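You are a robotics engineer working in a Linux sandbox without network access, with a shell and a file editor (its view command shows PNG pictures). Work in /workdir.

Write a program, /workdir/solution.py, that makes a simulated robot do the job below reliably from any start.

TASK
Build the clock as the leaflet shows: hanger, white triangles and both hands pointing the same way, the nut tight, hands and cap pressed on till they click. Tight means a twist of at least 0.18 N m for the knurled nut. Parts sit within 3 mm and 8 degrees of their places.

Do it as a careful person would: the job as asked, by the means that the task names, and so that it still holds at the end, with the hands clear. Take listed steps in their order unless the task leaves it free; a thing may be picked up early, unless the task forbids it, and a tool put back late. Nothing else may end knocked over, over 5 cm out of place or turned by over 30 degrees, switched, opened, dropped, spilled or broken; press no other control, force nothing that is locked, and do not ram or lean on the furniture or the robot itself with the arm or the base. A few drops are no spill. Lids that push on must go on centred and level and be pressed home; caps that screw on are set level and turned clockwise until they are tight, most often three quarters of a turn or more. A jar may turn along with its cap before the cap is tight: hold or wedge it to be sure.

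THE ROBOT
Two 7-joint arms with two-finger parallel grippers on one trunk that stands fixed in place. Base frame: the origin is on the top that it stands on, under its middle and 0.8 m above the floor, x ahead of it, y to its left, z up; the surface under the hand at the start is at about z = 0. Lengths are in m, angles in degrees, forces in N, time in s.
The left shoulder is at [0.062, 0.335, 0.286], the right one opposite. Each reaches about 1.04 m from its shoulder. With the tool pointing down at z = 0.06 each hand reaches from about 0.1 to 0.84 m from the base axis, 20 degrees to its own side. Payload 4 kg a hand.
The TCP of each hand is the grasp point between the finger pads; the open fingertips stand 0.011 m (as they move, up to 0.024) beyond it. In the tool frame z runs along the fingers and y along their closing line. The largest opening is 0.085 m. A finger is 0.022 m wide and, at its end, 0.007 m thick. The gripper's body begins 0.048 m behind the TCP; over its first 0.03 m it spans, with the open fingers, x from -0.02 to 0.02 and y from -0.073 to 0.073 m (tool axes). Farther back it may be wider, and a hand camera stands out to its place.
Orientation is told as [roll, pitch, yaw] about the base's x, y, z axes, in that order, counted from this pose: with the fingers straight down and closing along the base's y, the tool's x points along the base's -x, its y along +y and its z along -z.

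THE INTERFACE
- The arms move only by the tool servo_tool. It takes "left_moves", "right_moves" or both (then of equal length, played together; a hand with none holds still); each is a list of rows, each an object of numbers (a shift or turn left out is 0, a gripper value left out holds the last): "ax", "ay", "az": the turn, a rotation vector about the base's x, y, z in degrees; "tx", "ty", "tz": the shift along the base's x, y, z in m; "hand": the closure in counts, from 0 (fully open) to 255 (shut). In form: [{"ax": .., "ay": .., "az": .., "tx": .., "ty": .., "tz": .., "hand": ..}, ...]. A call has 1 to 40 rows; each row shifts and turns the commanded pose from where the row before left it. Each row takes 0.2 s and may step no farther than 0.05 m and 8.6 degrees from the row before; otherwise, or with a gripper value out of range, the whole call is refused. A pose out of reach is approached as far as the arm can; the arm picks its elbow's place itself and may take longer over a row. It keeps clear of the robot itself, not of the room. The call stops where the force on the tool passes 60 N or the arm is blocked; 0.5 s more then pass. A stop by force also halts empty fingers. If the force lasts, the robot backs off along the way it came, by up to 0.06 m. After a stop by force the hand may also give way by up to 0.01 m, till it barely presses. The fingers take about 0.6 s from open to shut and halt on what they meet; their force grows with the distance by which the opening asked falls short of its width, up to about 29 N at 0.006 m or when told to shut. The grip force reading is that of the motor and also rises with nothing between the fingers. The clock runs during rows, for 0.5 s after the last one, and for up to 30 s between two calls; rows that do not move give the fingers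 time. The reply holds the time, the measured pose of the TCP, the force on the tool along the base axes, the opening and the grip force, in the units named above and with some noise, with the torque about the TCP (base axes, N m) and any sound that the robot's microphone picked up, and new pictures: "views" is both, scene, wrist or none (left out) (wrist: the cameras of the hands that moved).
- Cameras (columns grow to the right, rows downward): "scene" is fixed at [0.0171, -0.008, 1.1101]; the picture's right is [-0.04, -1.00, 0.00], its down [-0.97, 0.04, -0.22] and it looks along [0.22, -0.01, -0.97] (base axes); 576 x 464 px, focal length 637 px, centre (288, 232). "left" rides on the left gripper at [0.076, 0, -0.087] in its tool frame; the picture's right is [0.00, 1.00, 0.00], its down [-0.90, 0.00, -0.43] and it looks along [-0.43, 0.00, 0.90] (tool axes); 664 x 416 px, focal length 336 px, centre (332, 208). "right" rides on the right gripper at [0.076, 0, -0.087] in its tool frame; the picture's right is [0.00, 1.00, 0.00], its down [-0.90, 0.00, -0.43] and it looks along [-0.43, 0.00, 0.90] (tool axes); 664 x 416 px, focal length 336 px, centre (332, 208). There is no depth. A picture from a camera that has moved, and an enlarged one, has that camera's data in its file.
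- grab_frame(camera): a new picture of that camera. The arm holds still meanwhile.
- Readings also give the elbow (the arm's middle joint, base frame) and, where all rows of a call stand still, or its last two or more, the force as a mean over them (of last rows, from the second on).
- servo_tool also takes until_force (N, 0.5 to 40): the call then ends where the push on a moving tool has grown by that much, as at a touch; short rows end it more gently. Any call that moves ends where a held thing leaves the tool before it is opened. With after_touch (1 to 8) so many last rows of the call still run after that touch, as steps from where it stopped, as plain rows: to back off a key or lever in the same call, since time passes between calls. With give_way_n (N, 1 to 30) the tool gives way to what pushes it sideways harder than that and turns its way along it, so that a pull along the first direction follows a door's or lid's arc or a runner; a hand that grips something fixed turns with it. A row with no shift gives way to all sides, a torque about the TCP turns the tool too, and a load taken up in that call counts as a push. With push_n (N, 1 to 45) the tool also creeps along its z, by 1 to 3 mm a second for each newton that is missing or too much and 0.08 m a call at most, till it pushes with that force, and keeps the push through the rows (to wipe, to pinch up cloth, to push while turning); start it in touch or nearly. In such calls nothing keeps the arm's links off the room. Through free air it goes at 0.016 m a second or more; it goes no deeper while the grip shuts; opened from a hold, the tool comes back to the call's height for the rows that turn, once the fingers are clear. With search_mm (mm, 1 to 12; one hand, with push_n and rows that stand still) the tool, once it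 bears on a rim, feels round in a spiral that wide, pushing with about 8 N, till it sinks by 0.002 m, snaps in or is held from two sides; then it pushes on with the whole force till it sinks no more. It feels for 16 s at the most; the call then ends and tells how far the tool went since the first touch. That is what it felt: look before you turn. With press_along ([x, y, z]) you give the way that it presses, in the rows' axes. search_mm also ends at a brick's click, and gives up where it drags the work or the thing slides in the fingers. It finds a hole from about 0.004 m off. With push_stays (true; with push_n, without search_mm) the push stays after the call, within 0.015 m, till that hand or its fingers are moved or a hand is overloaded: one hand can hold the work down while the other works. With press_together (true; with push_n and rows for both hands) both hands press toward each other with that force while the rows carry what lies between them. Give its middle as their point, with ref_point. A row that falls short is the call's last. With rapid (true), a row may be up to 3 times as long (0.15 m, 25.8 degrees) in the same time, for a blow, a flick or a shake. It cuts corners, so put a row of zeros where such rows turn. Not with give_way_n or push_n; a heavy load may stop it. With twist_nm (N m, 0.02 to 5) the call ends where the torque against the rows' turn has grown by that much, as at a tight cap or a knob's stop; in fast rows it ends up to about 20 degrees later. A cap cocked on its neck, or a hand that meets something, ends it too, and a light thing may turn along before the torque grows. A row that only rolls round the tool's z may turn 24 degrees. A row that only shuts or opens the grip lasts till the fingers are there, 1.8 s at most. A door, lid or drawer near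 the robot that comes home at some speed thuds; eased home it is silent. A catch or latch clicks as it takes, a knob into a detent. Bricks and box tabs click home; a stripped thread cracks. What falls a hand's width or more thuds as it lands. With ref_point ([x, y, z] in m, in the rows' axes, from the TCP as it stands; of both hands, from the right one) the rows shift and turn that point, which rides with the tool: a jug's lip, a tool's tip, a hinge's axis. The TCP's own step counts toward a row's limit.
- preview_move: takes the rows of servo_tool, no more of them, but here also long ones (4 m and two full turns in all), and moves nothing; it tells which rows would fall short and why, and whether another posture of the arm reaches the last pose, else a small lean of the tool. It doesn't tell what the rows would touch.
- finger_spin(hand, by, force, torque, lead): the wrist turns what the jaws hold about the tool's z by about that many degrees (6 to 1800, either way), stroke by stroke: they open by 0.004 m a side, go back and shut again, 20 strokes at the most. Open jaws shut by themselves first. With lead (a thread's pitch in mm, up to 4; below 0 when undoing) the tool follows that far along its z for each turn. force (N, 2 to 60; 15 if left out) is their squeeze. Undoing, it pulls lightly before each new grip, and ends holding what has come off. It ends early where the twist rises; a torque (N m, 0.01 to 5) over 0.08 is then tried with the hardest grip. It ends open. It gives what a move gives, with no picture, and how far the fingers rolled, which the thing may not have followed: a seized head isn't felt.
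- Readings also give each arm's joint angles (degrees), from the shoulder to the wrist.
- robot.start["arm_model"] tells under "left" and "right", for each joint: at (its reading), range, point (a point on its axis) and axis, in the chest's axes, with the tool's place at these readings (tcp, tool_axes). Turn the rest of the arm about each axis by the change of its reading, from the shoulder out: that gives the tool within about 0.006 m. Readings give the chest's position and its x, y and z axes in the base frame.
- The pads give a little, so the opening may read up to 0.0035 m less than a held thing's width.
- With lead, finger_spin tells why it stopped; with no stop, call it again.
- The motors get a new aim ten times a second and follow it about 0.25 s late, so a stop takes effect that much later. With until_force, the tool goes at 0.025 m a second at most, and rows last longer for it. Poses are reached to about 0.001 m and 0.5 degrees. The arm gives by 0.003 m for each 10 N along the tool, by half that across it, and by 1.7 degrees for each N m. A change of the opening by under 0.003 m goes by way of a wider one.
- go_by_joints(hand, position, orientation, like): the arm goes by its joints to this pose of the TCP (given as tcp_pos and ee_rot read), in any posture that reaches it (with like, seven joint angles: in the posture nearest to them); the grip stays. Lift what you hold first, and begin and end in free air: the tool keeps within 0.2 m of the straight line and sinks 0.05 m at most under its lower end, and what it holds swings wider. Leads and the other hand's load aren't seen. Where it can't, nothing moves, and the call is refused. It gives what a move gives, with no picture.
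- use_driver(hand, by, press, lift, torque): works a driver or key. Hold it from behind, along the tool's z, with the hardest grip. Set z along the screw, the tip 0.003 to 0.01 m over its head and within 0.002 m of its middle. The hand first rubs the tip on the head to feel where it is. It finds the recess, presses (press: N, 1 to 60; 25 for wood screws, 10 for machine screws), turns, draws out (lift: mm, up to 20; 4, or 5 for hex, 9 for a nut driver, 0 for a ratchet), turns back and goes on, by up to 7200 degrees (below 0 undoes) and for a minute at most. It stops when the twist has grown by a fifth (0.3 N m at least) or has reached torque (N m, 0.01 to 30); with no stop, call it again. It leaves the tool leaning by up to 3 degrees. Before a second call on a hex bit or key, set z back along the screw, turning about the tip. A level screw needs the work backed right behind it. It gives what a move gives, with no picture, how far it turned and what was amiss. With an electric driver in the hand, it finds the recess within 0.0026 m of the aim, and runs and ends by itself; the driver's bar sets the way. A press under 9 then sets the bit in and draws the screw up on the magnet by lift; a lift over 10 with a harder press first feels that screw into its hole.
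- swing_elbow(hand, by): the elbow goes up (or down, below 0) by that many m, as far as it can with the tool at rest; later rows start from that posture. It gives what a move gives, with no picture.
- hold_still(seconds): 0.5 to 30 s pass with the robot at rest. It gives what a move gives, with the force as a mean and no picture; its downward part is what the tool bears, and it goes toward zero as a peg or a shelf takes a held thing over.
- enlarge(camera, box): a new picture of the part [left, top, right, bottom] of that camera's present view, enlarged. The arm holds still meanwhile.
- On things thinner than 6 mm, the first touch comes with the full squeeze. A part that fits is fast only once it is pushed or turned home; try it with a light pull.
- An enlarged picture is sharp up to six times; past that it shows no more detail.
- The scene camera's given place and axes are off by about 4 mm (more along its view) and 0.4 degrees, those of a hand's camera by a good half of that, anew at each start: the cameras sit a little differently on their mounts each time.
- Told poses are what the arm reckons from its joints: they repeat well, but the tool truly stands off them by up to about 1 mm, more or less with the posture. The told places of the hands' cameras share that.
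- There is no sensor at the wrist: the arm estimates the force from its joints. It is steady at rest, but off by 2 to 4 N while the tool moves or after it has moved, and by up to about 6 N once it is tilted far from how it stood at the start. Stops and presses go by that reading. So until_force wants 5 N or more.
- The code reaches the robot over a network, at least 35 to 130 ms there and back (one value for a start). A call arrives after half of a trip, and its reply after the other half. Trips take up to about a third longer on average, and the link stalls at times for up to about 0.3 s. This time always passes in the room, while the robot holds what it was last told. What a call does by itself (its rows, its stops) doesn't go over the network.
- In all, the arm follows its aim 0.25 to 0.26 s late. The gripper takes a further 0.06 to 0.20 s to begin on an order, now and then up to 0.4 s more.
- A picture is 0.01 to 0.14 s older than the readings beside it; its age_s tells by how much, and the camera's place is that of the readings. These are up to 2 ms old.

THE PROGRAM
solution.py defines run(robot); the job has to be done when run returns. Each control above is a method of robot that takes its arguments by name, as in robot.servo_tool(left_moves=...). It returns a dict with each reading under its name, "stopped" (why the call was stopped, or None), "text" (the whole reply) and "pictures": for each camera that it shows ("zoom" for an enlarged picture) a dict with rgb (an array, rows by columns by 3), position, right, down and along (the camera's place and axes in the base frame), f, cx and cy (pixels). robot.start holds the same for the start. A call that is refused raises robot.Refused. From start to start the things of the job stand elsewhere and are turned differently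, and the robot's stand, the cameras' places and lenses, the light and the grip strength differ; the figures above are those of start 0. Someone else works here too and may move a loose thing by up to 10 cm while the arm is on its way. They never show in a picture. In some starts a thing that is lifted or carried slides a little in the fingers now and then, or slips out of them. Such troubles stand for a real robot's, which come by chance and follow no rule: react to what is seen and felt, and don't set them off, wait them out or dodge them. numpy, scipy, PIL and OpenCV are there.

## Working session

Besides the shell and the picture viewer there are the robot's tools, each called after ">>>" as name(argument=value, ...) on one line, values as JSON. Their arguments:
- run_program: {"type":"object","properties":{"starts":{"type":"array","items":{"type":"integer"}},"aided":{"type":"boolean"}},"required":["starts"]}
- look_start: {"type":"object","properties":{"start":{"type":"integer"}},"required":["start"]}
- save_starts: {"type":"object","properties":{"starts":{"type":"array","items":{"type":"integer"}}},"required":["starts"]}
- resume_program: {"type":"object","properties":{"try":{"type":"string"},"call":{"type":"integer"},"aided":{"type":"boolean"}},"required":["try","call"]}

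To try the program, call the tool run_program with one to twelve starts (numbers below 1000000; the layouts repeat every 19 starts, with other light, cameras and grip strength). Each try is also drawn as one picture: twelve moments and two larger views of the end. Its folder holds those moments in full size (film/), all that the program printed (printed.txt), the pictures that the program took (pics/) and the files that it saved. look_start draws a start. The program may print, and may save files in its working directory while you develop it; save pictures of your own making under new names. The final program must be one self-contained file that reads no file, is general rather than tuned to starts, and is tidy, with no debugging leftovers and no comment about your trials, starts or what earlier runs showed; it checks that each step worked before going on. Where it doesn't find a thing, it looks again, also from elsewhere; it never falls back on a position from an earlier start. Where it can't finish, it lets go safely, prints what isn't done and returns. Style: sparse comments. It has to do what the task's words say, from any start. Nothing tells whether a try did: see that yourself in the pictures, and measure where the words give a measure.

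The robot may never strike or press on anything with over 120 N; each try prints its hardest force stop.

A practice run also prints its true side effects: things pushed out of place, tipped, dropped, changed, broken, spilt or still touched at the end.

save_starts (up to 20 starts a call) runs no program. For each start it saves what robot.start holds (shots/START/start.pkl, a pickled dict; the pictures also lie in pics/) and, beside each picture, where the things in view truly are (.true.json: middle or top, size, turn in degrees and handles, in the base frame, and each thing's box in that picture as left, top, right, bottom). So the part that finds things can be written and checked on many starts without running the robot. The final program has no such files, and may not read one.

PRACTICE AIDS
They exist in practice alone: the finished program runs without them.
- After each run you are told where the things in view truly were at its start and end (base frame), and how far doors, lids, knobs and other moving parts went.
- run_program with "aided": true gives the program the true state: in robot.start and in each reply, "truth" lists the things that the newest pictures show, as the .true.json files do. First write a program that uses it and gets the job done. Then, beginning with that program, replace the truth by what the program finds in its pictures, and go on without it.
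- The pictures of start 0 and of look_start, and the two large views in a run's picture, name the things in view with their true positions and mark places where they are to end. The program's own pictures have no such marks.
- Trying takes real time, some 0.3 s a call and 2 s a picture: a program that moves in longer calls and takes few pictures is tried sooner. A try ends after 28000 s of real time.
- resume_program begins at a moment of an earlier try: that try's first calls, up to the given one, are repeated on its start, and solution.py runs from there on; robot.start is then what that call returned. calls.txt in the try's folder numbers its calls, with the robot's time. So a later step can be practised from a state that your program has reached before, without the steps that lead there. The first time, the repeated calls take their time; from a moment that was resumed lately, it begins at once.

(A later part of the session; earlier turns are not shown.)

```bash
cd /workdir; mkdir -p v; python3 -c "
from PIL import Image
for g in range(0,19,6):
    im=Image.new('RGB',(576*3,464*2))
    for i,s in enumerate(range(g,min(g+6,19))):
        im.paste(Image.open(f'shots/{s}/pics/000_scene.png'),((i%3)*576,(i//3)*464))
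    im.save(f'v/m{g}.png')
"
```

```text
(no output)
```

View /workdir/v/m0.png

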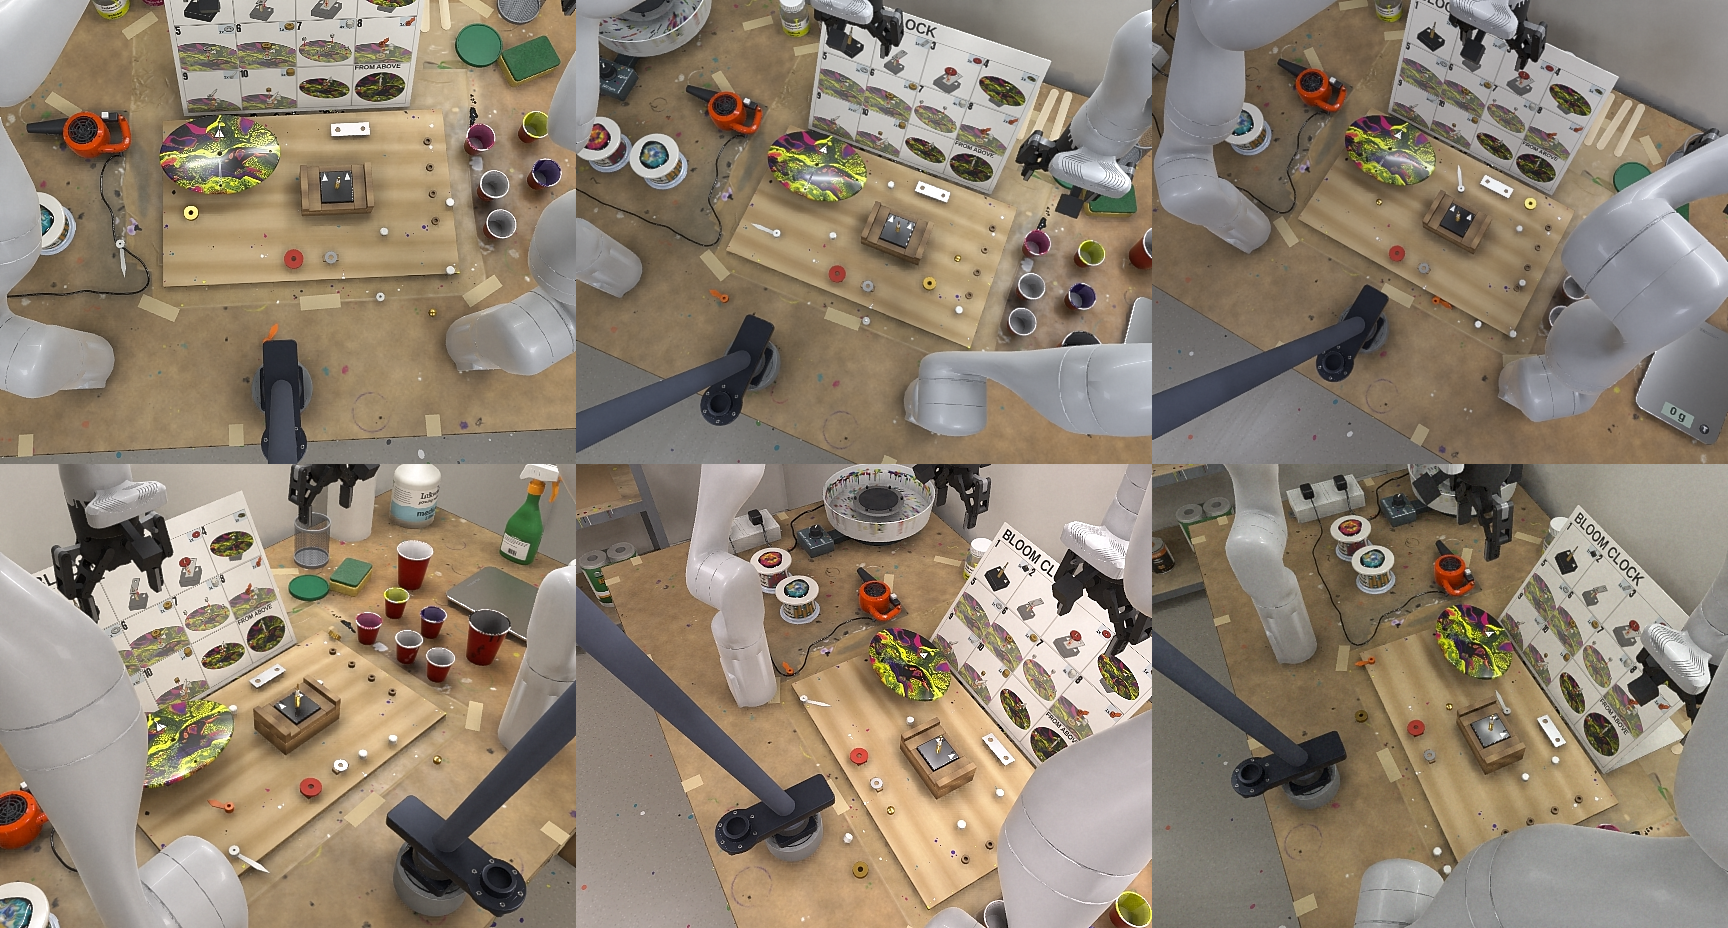

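View /workdir/v/m6.png

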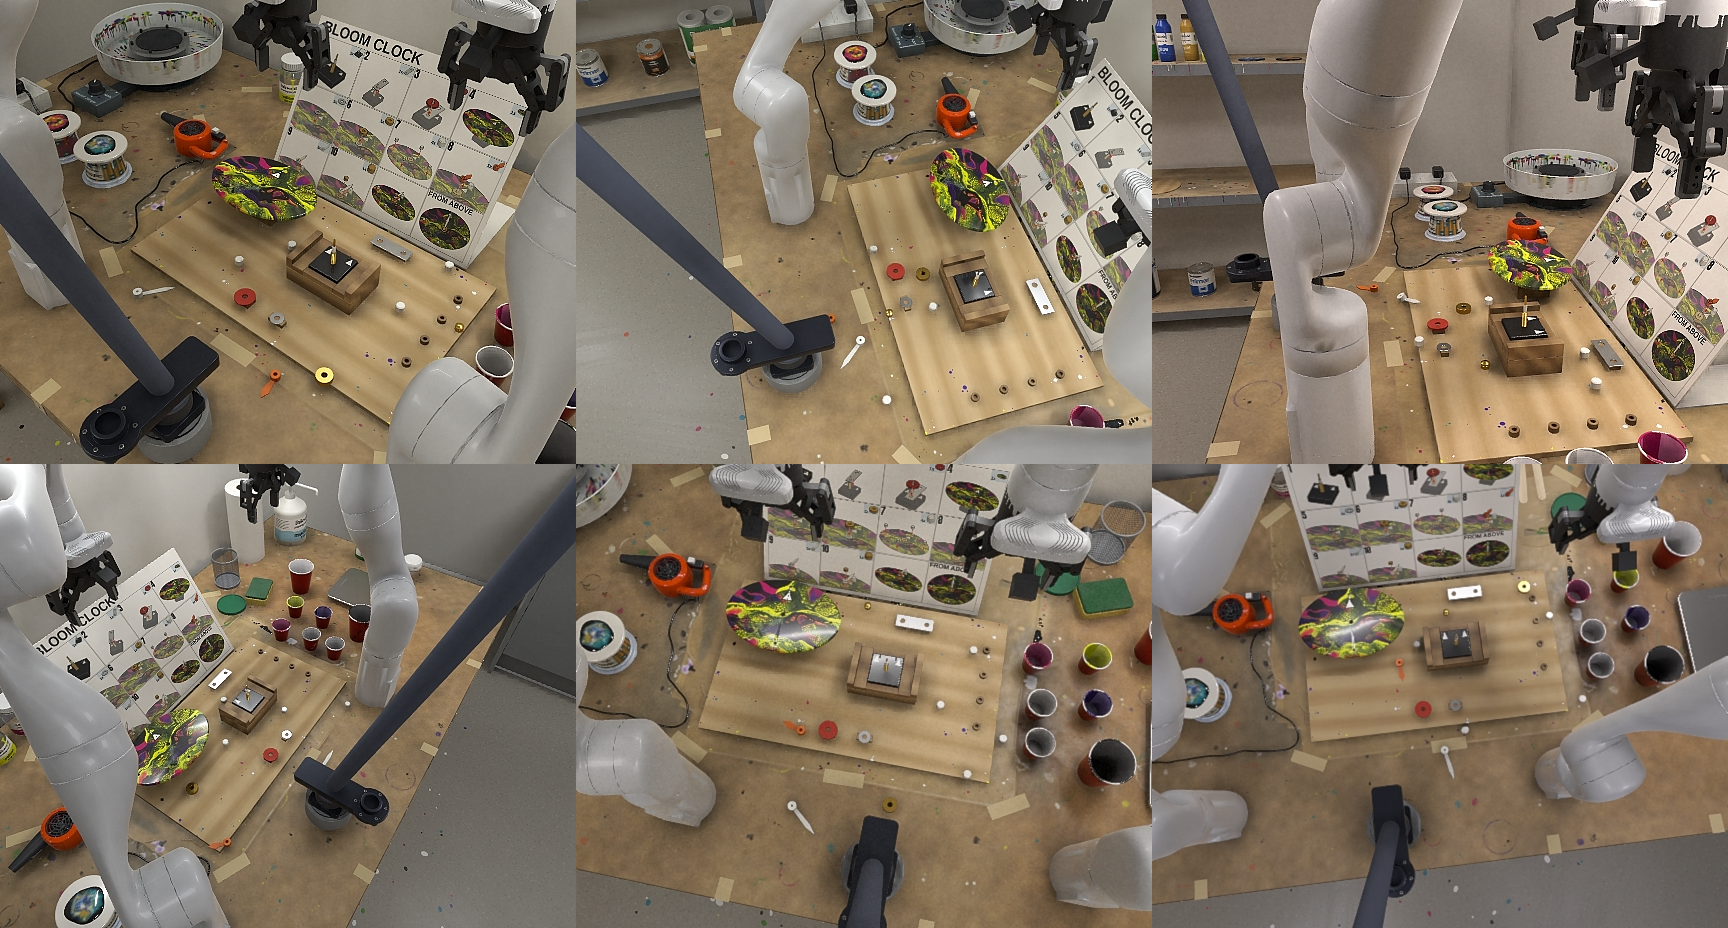

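View /workdir/v/m12.png

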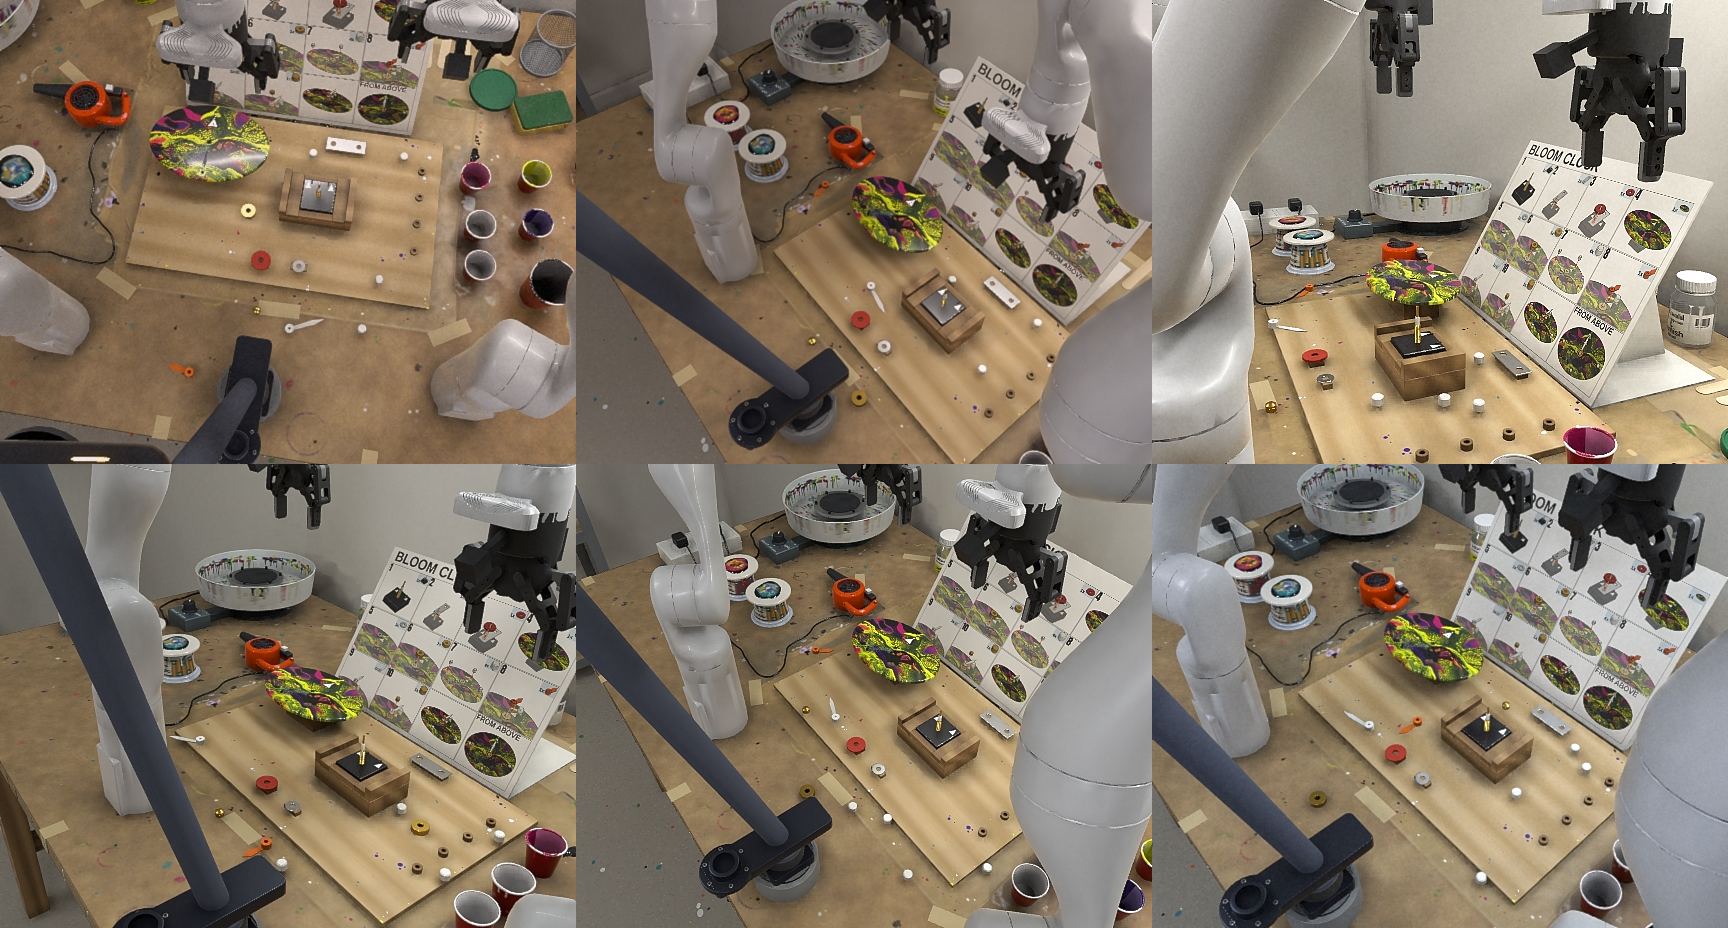

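```bash
cd /workdir; python3 -c "
import pickle,numpy as np
np.set_printoptions(precision=3,suppress=True)
for s in range(19):
    d=pickle.load(open(f'shots/{s}/start.pkl','rb'))
    p=d['pictures']
    print(s,d['left_tcp_pos'],d['left_ee_rot'],d['right_tcp_pos'],d['right_ee_rot'],d['chest position'])
    print('    ',d['left_joint angles'],d['right_joint angles'])
    print('    ',p['scene']['position'],p['scene']['along'],p['scene']['f'],p['scene']['rgb'].shape,p['left']['f'],p['right']['f'],p['left']['rgb'].shape, p['left']['position']-d['left_tcp_pos'],p['left']['along'],p['right']['position']-d['right_tcp_pos'],p['right']['along'])
"
```

```text
0 [0.5715, 0.0686, 0.2818] [0.0, -0.1, 0.0] [0.4643, -0.4381, 0.3812] [0.0, 0.1, 0.0] [-0.0, -0.0, 0.2859]
     [19.9, 39.4, -15.8, 55.8, 10.0, 85.9, 147.0] [25.8, 19.9, 60.9, 77.6, -17.3, 92.4, -147.2]
     [ 0.017 -0.008  1.11 ] [ 0.224 -0.009 -0.975] 637.4 (464, 576, 3) 335.7 335.7 (416, 664, 3) [-0.076 -0.     0.086] [ 0.431 -0.001 -0.902] [-0.074 -0.     0.087] [ 0.429 -0.    -0.903]
1 [0.5431, 0.0043, 0.2902] [0.0, 0.0, -0.1] [0.3972, -0.3712, 0.3285] [0.0, 0.0, -0.1] [-0.0001, -0.0001, 0.2857]
     [27.3, 40.7, -15.9, 51.7, 10.3, 88.7, 140.4] [108.7, -37.6, 73.9, 99.5, 36.0, 92.1, 142.7]
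     [ 0.001 -0.226  1.041] [ 0.302  0.122 -0.945] 535.2 (464, 576, 3) 335.7 335.7 (416, 664, 3) [-0.076 -0.     0.086] [ 0.431 -0.001 -0.902] [-0.075  0.     0.087] [ 0.431 -0.002 -0.902]
2 [0.4596, -0.0162, 0.3847] [0.0, 0.0, 0.0] [0.4259, -0.4065, 0.3806] [0.1, -0.2, 0.1] [0.0, 0.0001, 0.2858]
     [42.4, 31.1, 3.7, 50.0, -1.9, 98.9, 140.4] [38.7, 11.9, 64.3, 85.7, -10.9, 89.0, -154.7]
     [-0.009 -0.18   1.08 ] [ 0.232  0.131 -0.964] 519.7 (464, 576, 3) 335.7 335.7 (416, 664, 3) [-0.075  0.     0.085] [ 0.43   0.001 -0.903] [-0.076 -0.001  0.087] [ 0.432  0.003 -0.902]
3 [0.4338, 0.152, 0.3205] [0.0, 0.0, 0.0] [0.48, -0.2552, 0.2784] [0.0, -0.1, 0.0] [-0.0001, -0.0002, 0.2857]
     [-3.8, 19.0, -40.7, 85.9, 12.5, 79.7, 142.5] [-22.6, 24.6, -48.1, 89.4, 18.8, 74.4, 152.1]
     [-0.191  0.431  0.782] [ 0.532 -0.474 -0.701] 617.6 (464, 576, 3) 335.7 335.7 (416, 664, 3) [-0.076  0.     0.086] [ 0.431  0.001 -0.902] [-0.077 -0.     0.087] [ 0.431  0.002 -0.902]
4 [0.5068, 0.3049, 0.2922] [-0.1, -0.1, 0.3] [0.4532, -0.0768, 0.3375] [-0.1, 0.0, -0.1] [-0.0, 0.0, 0.2858]
     [-28.4, 27.3, -49.3, 83.7, 20.7, 78.4, 157.9] [21.2, 22.9, -18.1, 73.3, 7.0, 85.0, 141.4]
     [-0.067 -0.364  0.825] [ 0.3    0.544 -0.784] 506.1 (464, 576, 3) 335.7 335.7 (416, 664, 3) [-0.076 -0.     0.086] [ 0.433 -0.    -0.902] [-0.076  0.001  0.087] [ 0.43  -0.002 -0.903]
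5 [0.3645, 0.0939, 0.3739] [0.0, -0.1, 0.0] [0.484, -0.2474, 0.2904] [0.2, 0.0, -0.1] [-0.0001, -0.0001, 0.2857]
     [25.3, 10.5, -15.4, 83.0, 2.8, 86.9, 139.4] [-29.9, 32.0, -67.0, 86.5, 29.4, 80.9, 141.5]
     [ 0.049 -0.453  0.867] [ 0.23   0.503 -0.833] 505.0 (464, 576, 3) 335.7 335.7 (416, 664, 3) [-0.076 -0.     0.086] [ 0.43  -0.    -0.903] [-0.075 -0.001  0.087] [ 0.429  0.002 -0.903]
6 [0.43, 0.1623, 0.2788] [0.0, 0.0, 0.0] [0.4306, -0.1626, 0.3382] [0.0, 0.0, -0.1] [0.0001, 0.0002, 0.2856]
     [-0.5, 18.2, -33.2, 93.3, 10.4, 71.7, 145.3] [-9.8, 18.9, -47.6, 84.4, 13.9, 82.8, 141.9]
     [-0.245 -0.398  0.768] [ 0.562  0.465 -0.684] 637.4 (464, 576, 3) 335.7 335.7 (416, 664, 3) [-0.076 -0.     0.087] [ 0.43   0.002 -0.903] [-0.075  0.001  0.087] [ 0.431  0.001 -0.902]
7 [0.5116, 0.266, 0.3102] [-0.1, 0.0, 0.0] [0.4455, -0.1134, 0.3115] [0.0, 0.0, 0.0] [0.0001, 0.0, 0.2857]
     [-31.7, 39.2, -76.2, 78.9, 37.8, 90.0, 139.2] [7.4, 21.8, -32.2, 82.2, 11.6, 79.4, 140.1]
     [ 0.032 -0.353  0.892] [ 0.144  0.539 -0.83 ] 547.4 (464, 576, 3) 335.7 335.7 (416, 664, 3) [-0.076  0.     0.086] [ 0.43  -0.002 -0.903] [-0.077 -0.001  0.087] [ 0.43  -0.    -0.903]
8 [0.4577, -0.0463, 0.3652] [0.0, 0.0, -0.1] [0.4064, -0.3608, 0.3386] [0.1, 0.0, -0.2] [0.0001, 0.0001, 0.2859]
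     [46.8, 33.9, 8.1, 48.8, -4.5, 97.4, 139.4] [111.8, -37.1, 75.2, 96.6, 35.7, 93.5, 142.2]
     [ 0.105 -0.885  0.496] [ 0.135  0.918 -0.373] 582.2 (464, 576, 3) 335.7 335.7 (416, 664, 3) [-0.076  0.     0.086] [ 0.43   0.001 -0.903] [-0.076  0.001  0.087] [ 0.429  0.001 -0.903]
9 [0.5435, 0.0173, 0.3021] [0.0, -0.1, 0.1] [0.4596, -0.4434, 0.3174] [0.0, 0.0, 0.0] [0.0001, -0.0, 0.2857]
     [26.8, 39.2, -14.1, 52.1, 8.9, 89.5, 142.1] [27.6, 21.5, 62.8, 88.7, -19.3, 81.5, -143.5]
     [-0.143  0.372  0.859] [ 0.341 -0.525 -0.779] 436.9 (464, 576, 3) 335.7 335.7 (416, 664, 3) [-0.076  0.     0.086] [ 0.432  0.001 -0.902] [-0.077 -0.     0.087] [ 0.431 -0.    -0.902]
10 [0.4104, 0.2072, 0.3136] [0.1, -0.1, -0.1] [0.3623, -0.0998, 0.3585] [-0.1, 0.0, 0.0] [0.0, -0.0, 0.2858]
     [-13.4, 12.6, -40.2, 94.2, 8.4, 76.2, 151.9] [20.9, 10.4, -19.9, 86.2, 3.6, 84.1, 139.1]
     [-0.043  0.006  0.955] [ 0.335  0.065 -0.94 ] 558.8 (464, 576, 3) 335.7 335.7 (416, 664, 3) [-0.076  0.     0.087] [ 0.431  0.002 -0.903] [-0.076  0.001  0.087] [ 0.429  0.    -0.903]
11 [0.5401, -0.0626, 0.3001] [0.0, 0.0, 0.0] [0.3965, -0.3722, 0.2899] [0.0, 0.0, -0.1] [0.0001, -0.0002, 0.2857]
     [40.3, 46.9, 3.8, 36.4, -2.8, 96.7, 142.0] [109.5, -40.1, 76.0, 105.2, 38.8, 87.1, 140.0]
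     [ 0.044 -0.098  0.995] [ 0.195 -0.023 -0.981] 497.2 (464, 576, 3) 335.7 335.7 (416, 664, 3) [-0.076  0.     0.086] [ 0.432 -0.    -0.902] [-0.076 -0.001  0.088] [ 0.433 -0.001 -0.901]
12 [0.3672, 0.0795, 0.3276] [-0.1, -0.1, -0.1] [0.4173, -0.1937, 0.3644] [0.1, -0.1, -0.1] [0.0, -0.0, 0.2859]
     [24.7, 13.0, -18.2, 88.6, 4.1, 79.0, 136.9] [-22.3, 17.0, -58.4, 84.2, 14.4, 86.7, 144.2]
     [-0.077 -0.082  1.052] [ 0.323  0.048 -0.945] 637.4 (464, 576, 3) 335.7 335.7 (416, 664, 3) [-0.075  0.     0.087] [ 0.432 -0.001 -0.902] [-0.076  0.001  0.087] [ 0.431  0.001 -0.902]
13 [0.4572, 0.2942, 0.3287] [0.0, -0.1, 0.0] [0.3742, -0.0368, 0.2989] [0.0, 0.0, 0.0] [-0.0, 0.0001, 0.2855]
     [-41.5, 26.3, -71.2, 87.0, 25.0, 84.4, 149.7] [38.4, 17.6, -6.0, 87.0, 1.9, 75.5, 135.3]
     [-0.122 -0.309  0.897] [ 0.379  0.474 -0.795] 559.0 (464, 576, 3) 335.7 335.7 (416, 664, 3) [-0.076 -0.     0.086] [ 0.432  0.001 -0.902] [-0.075 -0.001  0.087] [ 0.431  0.001 -0.902]
14 [0.3623, 0.1008, 0.3658] [0.0, 0.0, 0.0] [0.4833, -0.2487, 0.3041] [0.0, -0.1, 0.0] [-0.0001, 0.0001, 0.2858]
     [17.4, 10.5, -24.2, 85.1, 4.3, 85.4, 138.5] [-29.8, 30.9, -66.6, 84.8, 28.4, 82.7, 142.6]
     [ 0.079 -0.766  0.405] [ 0.366  0.89  -0.271] 637.4 (464, 576, 3) 335.7 335.7 (416, 664, 3) [-0.076  0.     0.086] [ 0.43  -0.001 -0.903] [-0.077 -0.     0.087] [ 0.431 -0.    -0.902]
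15 [0.4486, 0.4571, 0.339] [0.0, 0.0, 0.0] [0.3749, -0.034, 0.3127] [0.0, 0.0, -0.1] [-0.0002, 0.0001, 0.2858]
     [3.6, 13.9, 28.7, 85.8, -6.7, 81.9, -154.6] [40.3, 17.4, -3.9, 84.6, 1.2, 78.0, 135.7]
     [-0.226 -0.413  0.612] [ 0.515  0.697 -0.498] 633.7 (464, 576, 3) 335.7 335.7 (416, 664, 3) [-0.076 -0.     0.086] [ 0.431 -0.001 -0.902] [-0.075 -0.001  0.087] [ 0.43  -0.002 -0.903]
16 [0.4376, 0.3223, 0.3106] [0.0, -0.1, -0.1] [0.3762, -0.0037, 0.3414] [0.0, 0.1, 0.0] [0.0001, 0.0001, 0.2857]
     [122.3, -35.1, 86.5, 96.4, 35.1, 86.7, 141.2] [45.4, 19.7, -0.5, 75.9, 0.1, 84.4, 134.1]
     [-0.131 -0.377  0.785] [ 0.411  0.553 -0.725] 548.7 (464, 576, 3) 335.7 335.7 (416, 664, 3) [-0.076  0.     0.086] [ 0.431 -0.001 -0.902] [-0.077 -0.001  0.087] [ 0.429 -0.001 -0.903]
17 [0.4991, 0.2163, 0.2833] [-0.1, -0.1, 0.1] [0.3647, -0.0942, 0.3836] [-0.1, 0.0, 0.0] [0.0001, -0.0002, 0.2859]
     [-18.7, 30.1, -53.9, 83.6, 24.4, 78.5, 143.7] [22.2, 10.8, -19.3, 81.1, 3.6, 88.8, 138.7]
     [-0.123 -0.364  0.728] [ 0.466  0.528 -0.71 ] 590.2 (464, 576, 3) 335.7 335.7 (416, 664, 3) [-0.076 -0.     0.086] [ 0.43   0.001 -0.903] [-0.075 -0.     0.087] [ 0.429 -0.    -0.903]
18 [0.4424, 0.1266, 0.3411] [-0.1, -0.1, 0.0] [0.4271, -0.171, 0.2884] [0.0, 0.0, 0.0] [-0.0, -0.0001, 0.286]
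     [6.9, 19.3, -30.3, 79.6, 9.6, 83.6, 143.2] [-10.5, 19.5, -46.0, 92.9, 14.4, 73.8, 142.1]
     [ 0.117 -0.786  0.528] [ 0.155  0.874 -0.461] 610.6 (464, 576, 3) 335.7 335.7 (416, 664, 3) [-0.076  0.     0.086] [ 0.431 -0.001 -0.902] [-0.075 -0.     0.087] [ 0.43   0.    -0.903]
```

>>> look_start(start=6)

```text
clock: 0.0
left_tcp_pos: [0.43, 0.1623, 0.2788]
left_ee_rot: [0.0, 0.0, 0.0]
left_ft_force: [0.0, 0.0, 0.0]
left_wrist_torque: [0.0, 0.0, 0.0]
left_finger_gap: 0.0851
left_grasp_force: 0.1
left_joint angles: [-0.5, 18.2, -33.2, 93.3, 10.4, 71.7, 145.3]
left_elbow: [0.1879, 0.3371, 0.687]
right_tcp_pos: [0.4306, -0.1626, 0.3382]
right_ee_rot: [0.0, 0.0, -0.1]
right_ft_force: [0.0, 0.0, 0.0]
right_wrist_torque: [0.0, 0.0, 0.0]
right_finger_gap: 0.0851
right_grasp_force: 0.0
right_joint angles: [-9.8, 18.9, -47.6, 84.4, 13.9, 82.8, 141.9]
right_elbow: [0.188, -0.36, 0.6859]
chest position: [0.0001, 0.0002, 0.2856]
chest axes: [[1.0, -0.0002, 0.0], [0.0002, 1.0, 0.0], [0.0, 0.0, 1.0]]
pictures: runs/002_start6/pics/000_scene.png, runs/002_start6/pics/000_right.png, runs/002_start6/pics/000_left.png
```

```bash
cd /workdir; cat > solution.py <<'EOF'
import numpy as np, pickle
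from PIL import Image
def run(robot):
    s=robot.start
    print(s.get('truth'))
    n=0
    for box in ([280,20,420,130],[380,50,520,160],[430,80,570,190],[270,90,410,200],[340,130,480,240],[400,170,530,275],[280,220,390,320],[200,140,330,240],[220,270,300,335],[360,225,420,275],[400,280,480,370],[250,355,345,410],[120,270,190,310]):
        r=robot.enlarge(camera='scene',box=box)
        print(r['pictures'].keys(), r['pictures']['zoom']['rgb'].shape, r['clock'],{k:v for k,v in r['pictures']['zoom'].items() if k!='rgb'})
    print(r['text'])
EOF
```

```text
(no output)
```

>>> run_program(starts=[6], aided=true)

```text
start 6: the program crashed; ended at 0 s after 1 calls; force stops 0; side effects: none; picture: runs/003_start6/film.png
truly, at the start (base frame, m): clock hanger middle [0.453, -0.045, 0.018], turned 0.0 degrees; rubber washer middle [0.217, 0.07, 0.019], turned -90.0 degrees; poured clock face middle [0.4, 0.19, 0.062], turned -90.0 degrees; steel washer middle [0.217, 0.005, 0.018], turned -90.0 degrees; hour stud middle [0.474, -0.141, 0.017], turned -20.0 degrees; hour stud middle [0.351, -0.126, 0.017], turned 14.0 degrees; hour stud middle [0.269, 0.13, 0.017], turned 97.0 degrees; hour stud middle [0.351, 0.086, 0.017], turned -78.0 degrees; knurled nut middle [0.182, -0.11, 0.014], turned 151.0 degrees; hour hand middle [0.129, -0.055, 0.005], turned 99.0 degrees; minute hand middle [0.146, 0.201, 0.005], turned -125.0 degrees; centre cap middle [0.377, -0.213, 0.015], turned -4.0 degrees; clock leaflet middle [0.595, 0.05, 0.133], turned -90.0 degrees; clock kit board middle [0.335, 0.04, 0.03], turned -90.0 degrees; clock movement middle [0.335, -0.01, 0.07], turned -90.0 degrees; cup of magenta paint middle [0.416, -0.272, 0.024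], turned -90.0 degrees
truly, at the end (base frame, m): clock hanger middle [0.453, -0.045, 0.018], turned 0.0 degrees; rubber washer middle [0.217, 0.07, 0.019], turned -90.0 degrees; poured clock face middle [0.4, 0.19, 0.062], turned -90.0 degrees; steel washer middle [0.217, 0.005, 0.018], turned -90.0 degrees; hour stud middle [0.474, -0.141, 0.017], turned -20.0 degrees; hour stud middle [0.351, -0.126, 0.017], turned 14.0 degrees; hour stud middle [0.269, 0.13, 0.017], turned 97.0 degrees; hour stud middle [0.351, 0.086, 0.017], turned -78.0 degrees; knurled nut middle [0.182, -0.11, 0.014], turned 151.0 degrees; hour hand middle [0.129, -0.055, 0.005], turned 99.0 degrees; minute hand middle [0.146, 0.201, 0.005], turned -125.0 degrees; centre cap middle [0.377, -0.213, 0.015], turned -4.0 degrees; clock leaflet middle [0.595, 0.05, 0.133], turned -90.0 degrees; clock kit board middle [0.335, 0.04, 0.03], turned -90.0 degrees; clock movement middle [0.335, -0.01, 0.07], turned -90.0 degrees; cup of magenta paint middle [0.416, -0.272, 0.024], turned -90.0 degrees
'centre': [0.4, 0.19, 0.062], 'size': [0.21, 0.144, 0.006], 'yaw': -90.0, 'tilt': 0, 'foot_top_z': [0.059, 0.065]}, {'name': 'steel washer', 'centre': [0.217, 0.005, 0.018], 'size': [0.022, 0.022, 0.002], 'yaw': -90.0, 'tilt': 0, 'foot_top_z': [0.017, 0.019]}, {'name': 'hour stud', 'centre': [0.474, -0.141, 0.017], 'size': [0.014, 0.014, 0.016], 'yaw': -20.0, 'tilt': 0, 'foot_top_z': [0.009, 0.025]}, {'name': 'hour stud', 'centre': [0.351, -0.126, 0.017], 'size': [0.014, 0.014, 0.016], 'yaw': 14.0, 'tilt': 0, 'foot_top_z': [0.009, 0.025]}, {'name': 'hour stud', 'centre': [0.269, 0.13, 0.017], 'size': [0.014, 0.014, 0.016], 'yaw': 97.0, 'tilt': 0, 'foot_top_z': [0.009, 0.025]}, {'name': 'hour stud', 'centre':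 [0.351, 0.086, 0.017], 'size': [0.014, 0.014, 0.016], 'yaw': -78.0, 'tilt': 0, 'foot_top_z': [0.009, 0.025]}, {'name': 'knurled nut', 'centre': [0.182, -0.11, 0.014], 'size': [0.026, 0.026, 0.009], 'yaw': 151.0, 'tilt': 0, 'foot_top_z': [0.009, 0.018]}, {'name': 'hour hand', 'centre': [0.129, -0.055, 0.005], 'size': [0.015, 0.046, 0.01], 'yaw': 99.0, 'tilt': 0, 'foot_top_z': [0.0, 0.01]}, {'name': 'minute hand', 'centre': [0.146, 0.201, 0.005], 'size': [0.015, 0.068, 0.01], 'yaw': -125.0, 'tilt': 0, 'foot_top_z': [0.0, 0.01]}, {'name': 'centre cap', 'centre': [0.377, -0.213, 0.015], 'size': [0.013, 0.013, 0.011], 'yaw': -4.0, 'tilt': 0, 'foot_top_z': [0.009, 0.02]}, {'name': 'clock leaflet', 'centre': [0.595, 0.05, 0.133], 'size': [0.42, 0.193, 0.265], 'yaw': -90.0, 'tilt': 0, 'foot_top_z': [0.0, 0.265]}, {'name': 'clock kit board', 'centre': [0.335, 0.04, 0.03], 'size': [0.52, 0.31, 0.059], 'yaw': -90.0, 'tilt': 0, 'foot_top_z': [0.0, 0.059]}, {'name': 'clock movement', 'centre': [0.335, -0.01, 0.07], 'size': [0.056, 0.056, 0.066], 'yaw': -90.0, 'tilt': 0, 'foot_top_z': [0.037, 0.103]}, {'name': 'cup of magenta paint', 'centre': [0.416, -0.272, 0.024], 'size': [0.048, 0.046, 0.048], 'yaw': -90.0, 'tilt': 0, 'foot_top_z': [0.0, 0.048]}]
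Traceback (most recent call last):
  File "solution.py", line 9, in run
    print(r['pictures'].keys(), r['pictures']['zoom']['rgb'].shape, r['clock'],{k:v for k,v in r['pictures']['zoom'].items() if k!='rgb'})
                                                                    ~^^^^^^^^^
KeyError: 'clock'
```

```bash
cd /workdir; sed -i "s/, r\['clock'\]//" solution.py; sed -i "/truth/d" solution.py; cat solution.py
```

```text
import numpy as np, pickle
from PIL import Image
def run(robot):
    s=robot.start
    n=0
    for box in ([280,20,420,130],[380,50,520,160],[430,80,570,190],[270,90,410,200],[340,130,480,240],[400,170,530,275],[280,220,390,320],[200,140,330,240],[220,270,300,335],[360,225,420,275],[400,280,480,370],[250,355,345,410],[120,270,190,310]):
        r=robot.enlarge(camera='scene',box=box)
        print(r['pictures'].keys(), r['pictures']['zoom']['rgb'].shape,{k:v for k,v in r['pictures']['zoom'].items() if k!='rgb'})
    print(r['text'])
```

>>> run_program(starts=[6], aided=true)

```text
start 6: the program ran to its end; ended at 1 s after 13 calls; force stops 0; side effects: none; picture: runs/004_start6/film.png
truly, at the start (base frame, m): clock hanger middle [0.453, -0.045, 0.018], turned 0.0 degrees; rubber washer middle [0.217, 0.07, 0.019], turned -90.0 degrees; poured clock face middle [0.4, 0.19, 0.062], turned -90.0 degrees; steel washer middle [0.217, 0.005, 0.018], turned -90.0 degrees; hour stud middle [0.474, -0.141, 0.017], turned -20.0 degrees; hour stud middle [0.351, -0.126, 0.017], turned 14.0 degrees; hour stud middle [0.269, 0.13, 0.017], turned 97.0 degrees; hour stud middle [0.351, 0.086, 0.017], turned -78.0 degrees; knurled nut middle [0.182, -0.11, 0.014], turned 151.0 degrees; hour hand middle [0.129, -0.055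, 0.005], turned 99.0 degrees; minute hand middle [0.146, 0.201, 0.005], turned -125.0 degrees; centre cap middle [0.377, -0.213, 0.015], turned -4.0 degrees; clock leaflet middle [0.595, 0.05, 0.133], turned -90.0 degrees; clock kit board middle [0.335, 0.04, 0.03], turned -90.0 degrees; clock movement middle [0.335, -0.01, 0.07], turned -90.0 degrees; cup of magenta paint middle [0.416, -0.272, 0.024], turned -90.0 degrees
truly, at the end (base frame, m): clock hanger middle [0.453, -0.045, 0.018], turned 0.0 degrees; rubber washer middle [0.217, 0.07, 0.019], turned -90.0 degrees; poured clock face middle [0.4, 0.19, 0.062], turned -90.0 degrees; steel washer middle [0.217, 0.005, 0.018], turned -90.0 degrees; hour stud middle [0.474, -0.141, 0.017], turned -20.0 degrees; hour stud middle [0.351, -0.126, 0.017], turned 14.0 degrees; hour stud middle [0.269, 0.13, 0.017], turned 97.0 degrees; hour stud middle [0.351, 0.086, 0.017], turned -78.0 degrees; knurled nut middle [0.182, -0.11, 0.014], turned 151.0 degrees; hour hand middle [0.129, -0.055, 0.005], turned 99.0 degrees; minute hand middle [0.146, 0.201, 0.005], turned -125.0 degrees; centre cap middle [0.377, -0.213, 0.015], turned -4.0 degrees; clock leaflet middle [0.595, 0.05, 0.133], turned -90.0 degrees; clock kit board middle [0.335, 0.04, 0.03], turned -90.0 degrees; clock movement middle [0.335, -0.01, 0.07], turned -90.0 degrees; cup of magenta paint middle [0.416, -0.272, 0.024], turned -90.0 degrees
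dict_keys(['zoom']) (464, 576, 3) {'position': array([-0.2447, -0.3975,  0.7684]), 'right': array([ 0.6374, -0.7705,  0.    ]), 'down': array([-0.5269, -0.4359, -0.7296]), 'along': array([ 0.5622,  0.4651, -0.6838]), 'f': 2622.5, 'cx': -213.9, 'cy': 425.4, 'age_s': 0.044}
dict_keys(['zoom']) (464, 576, 3) {'position': array([-0.2447, -0.3975,  0.7684]), 'right': array([ 0.6374, -0.7705,  0.    ]), 'down': array([-0.5269, -0.4359, -0.7296]), 'along': array([ 0.5622,  0.4651, -0.6838]), 'f': 2816.8, 'cx': -494.2, 'cy': 274.0, 'age_s': 0.024}
dict_keys(['zoom']) (464, 576, 3) {'position': array([-0.2447, -0.3975,  0.7684]), 'right': array([ 0.6374, -0.7705,  0.    ]), 'down': array([-0.5269, -0.4359, -0.7296]), 'along': array([ 0.5622,  0.4651, -0.6838]), 'f': 2957.6, 'cx': 69.9, 'cy': 55.7, 'age_s': 0.047}
dict_keys(['zoom']) (464, 576, 3) {'position': array([-0.2447, -0.3975,  0.7684]), 'right': array([ 0.6374, -0.7705,  0.    ]), 'down': array([-0.5269, -0.4359, -0.7296]), 'along': array([ 0.5622,  0.4651, -0.6838]), 'f': 2824.2, 'cx': 389.9, 'cy': 418.1, 'age_s': 0.037}
dict_keys(['zoom']) (464, 576, 3) {'position': array([-0.2447, -0.3975,  0.7684]), 'right': array([ 0.6374, -0.7705,  0.    ]), 'down': array([-0.5269, -0.4359, -0.7296]), 'along': array([ 0.5622,  0.4651, -0.6838]), 'f': 4550.2, 'cx': 487.9, 'cy': -271.3, 'age_s': 0.037}
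dict_keys(['zoom']) (464, 576, 3) {'position': array([-0.2447, -0.3975,  0.7684]), 'right': array([ 0.6374, -0.7705,  0.    ]), 'down': array([-0.5269, -0.4359, -0.7296]), 'along': array([ 0.5622,  0.4651, -0.6838]), 'f': 5915.2, 'cx': -658.6, 'cy': 65.0, 'age_s': 0.037}
dict_keys(['zoom']) (464, 576, 3) {'position': array([-0.2447, -0.3975,  0.7684]), 'right': array([ 0.6374, -0.7705,  0.    ]), 'down': array([-0.5269, -0.4359, -0.7296]), 'along': array([ 0.5622,  0.4651, -0.6838]), 'f': 3286.2, 'cx': -495.6, 'cy': -247.5, 'age_s': 0.027}
dict_keys(['zoom']) (464, 576, 3) {'position': array([-0.2447, -0.3975,  0.7684]), 'right': array([ 0.6374, -0.7705,  0.    ]), 'down': array([-0.5269, -0.4359, -0.7296]), 'along': array([ 0.5622,  0.4651, -0.6838]), 'f': 3864.7, 'cx': 230.4, 'cy': -680.5, 'age_s': 0.026}
dict_keys(['zoom']) (464, 576, 3) {'position': array([-0.2447, -0.3975,  0.7684]), 'right': array([ 0.6374, -0.7705,  0.    ]), 'down': array([-0.5269, -0.4359, -0.7296]), 'along': array([ 0.5622,  0.4651, -0.6838]), 'f': 5245.0, 'cx': 1382.4, 'cy': -245.3, 'age_s': 0.036}
8.23 times; it has an f, cx and cy of its own
```

View /workdir/runs/002_start6/pics/000_scene.png

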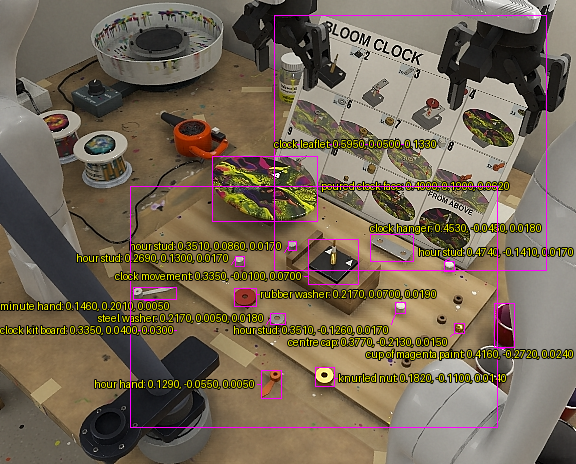

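```bash
cd /workdir; ls runs/004_start6 runs/004_start6/pics; cat runs/004_start6/calls.txt | head; cat > mont.py <<'EOF'
import sys
from PIL import Image, ImageDraw
def mont(files,out,cols=3,scale=1.0,rot=False):
    ims=[Image.open(f).convert('RGB') for f in files]
    if rot: ims=[i.rotate(180) for i in ims]
    w=int(max(i.width for i in ims)*scale);h=int(max(i.height for i in ims)*scale)
    rows=(len(ims)+cols-1)//cols
    M=Image.new('RGB',(w*cols,h*rows))
    for k,i in enumerate(ims):
        i=i.resize((int(i.width*scale),int(i.height*scale)),Image.LANCZOS)
        ImageDraw.Draw(i).text((3,3),files[k].split('/')[-1],fill=(0,255,255))
        M.paste(i,((k%cols)*w,(k//cols)*h))
    M.save(out)
if __name__=='__main__':
    mont(sys.argv[4:],sys.argv[1],int(sys.argv[2]),float(sys.argv[3]))
EOF
python3 mont.py v/a.png 3 1 $(ls runs/004_start6/pics/*zoom*.png | head -6); python3 mont.py v/b.png 3 1 $(ls runs/004_start6/pics/*zoom*.png | tail -7)
```

```text
runs/004_start6:
calls.txt
film
film.png
pics
printed.txt
solution.py

runs/004_start6/pics:
000_left.json
000_left.png
000_right.json
000_right.png
000_scene.json
000_scene.png
001_zoom.json
001_zoom.png
002_zoom.json
002_zoom.png
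003_zoom.json
003_zoom.png
004_zoom.json
004_zoom.png
005_zoom.json
005_zoom.png
006_zoom.json
006_zoom.png
007_zoom.json
007_zoom.png
008_zoom.json
008_zoom.png
009_zoom.json
009_zoom.png
010_zoom.json
010_zoom.png
011_zoom.json
011_zoom.png
012_zoom.json
012_zoom.png
013_zoom.json
013_zoom.png
1 0.1 s enlarge
2 0.2 s enlarge
3 0.3 s enlarge
4 0.4 s enlarge
5 0.5 s enlarge
6 0.6 s enlarge
7 0.6 s enlarge
8 0.7 s enlarge
9 0.8 s enlarge
10 0.9 s enlarge
```

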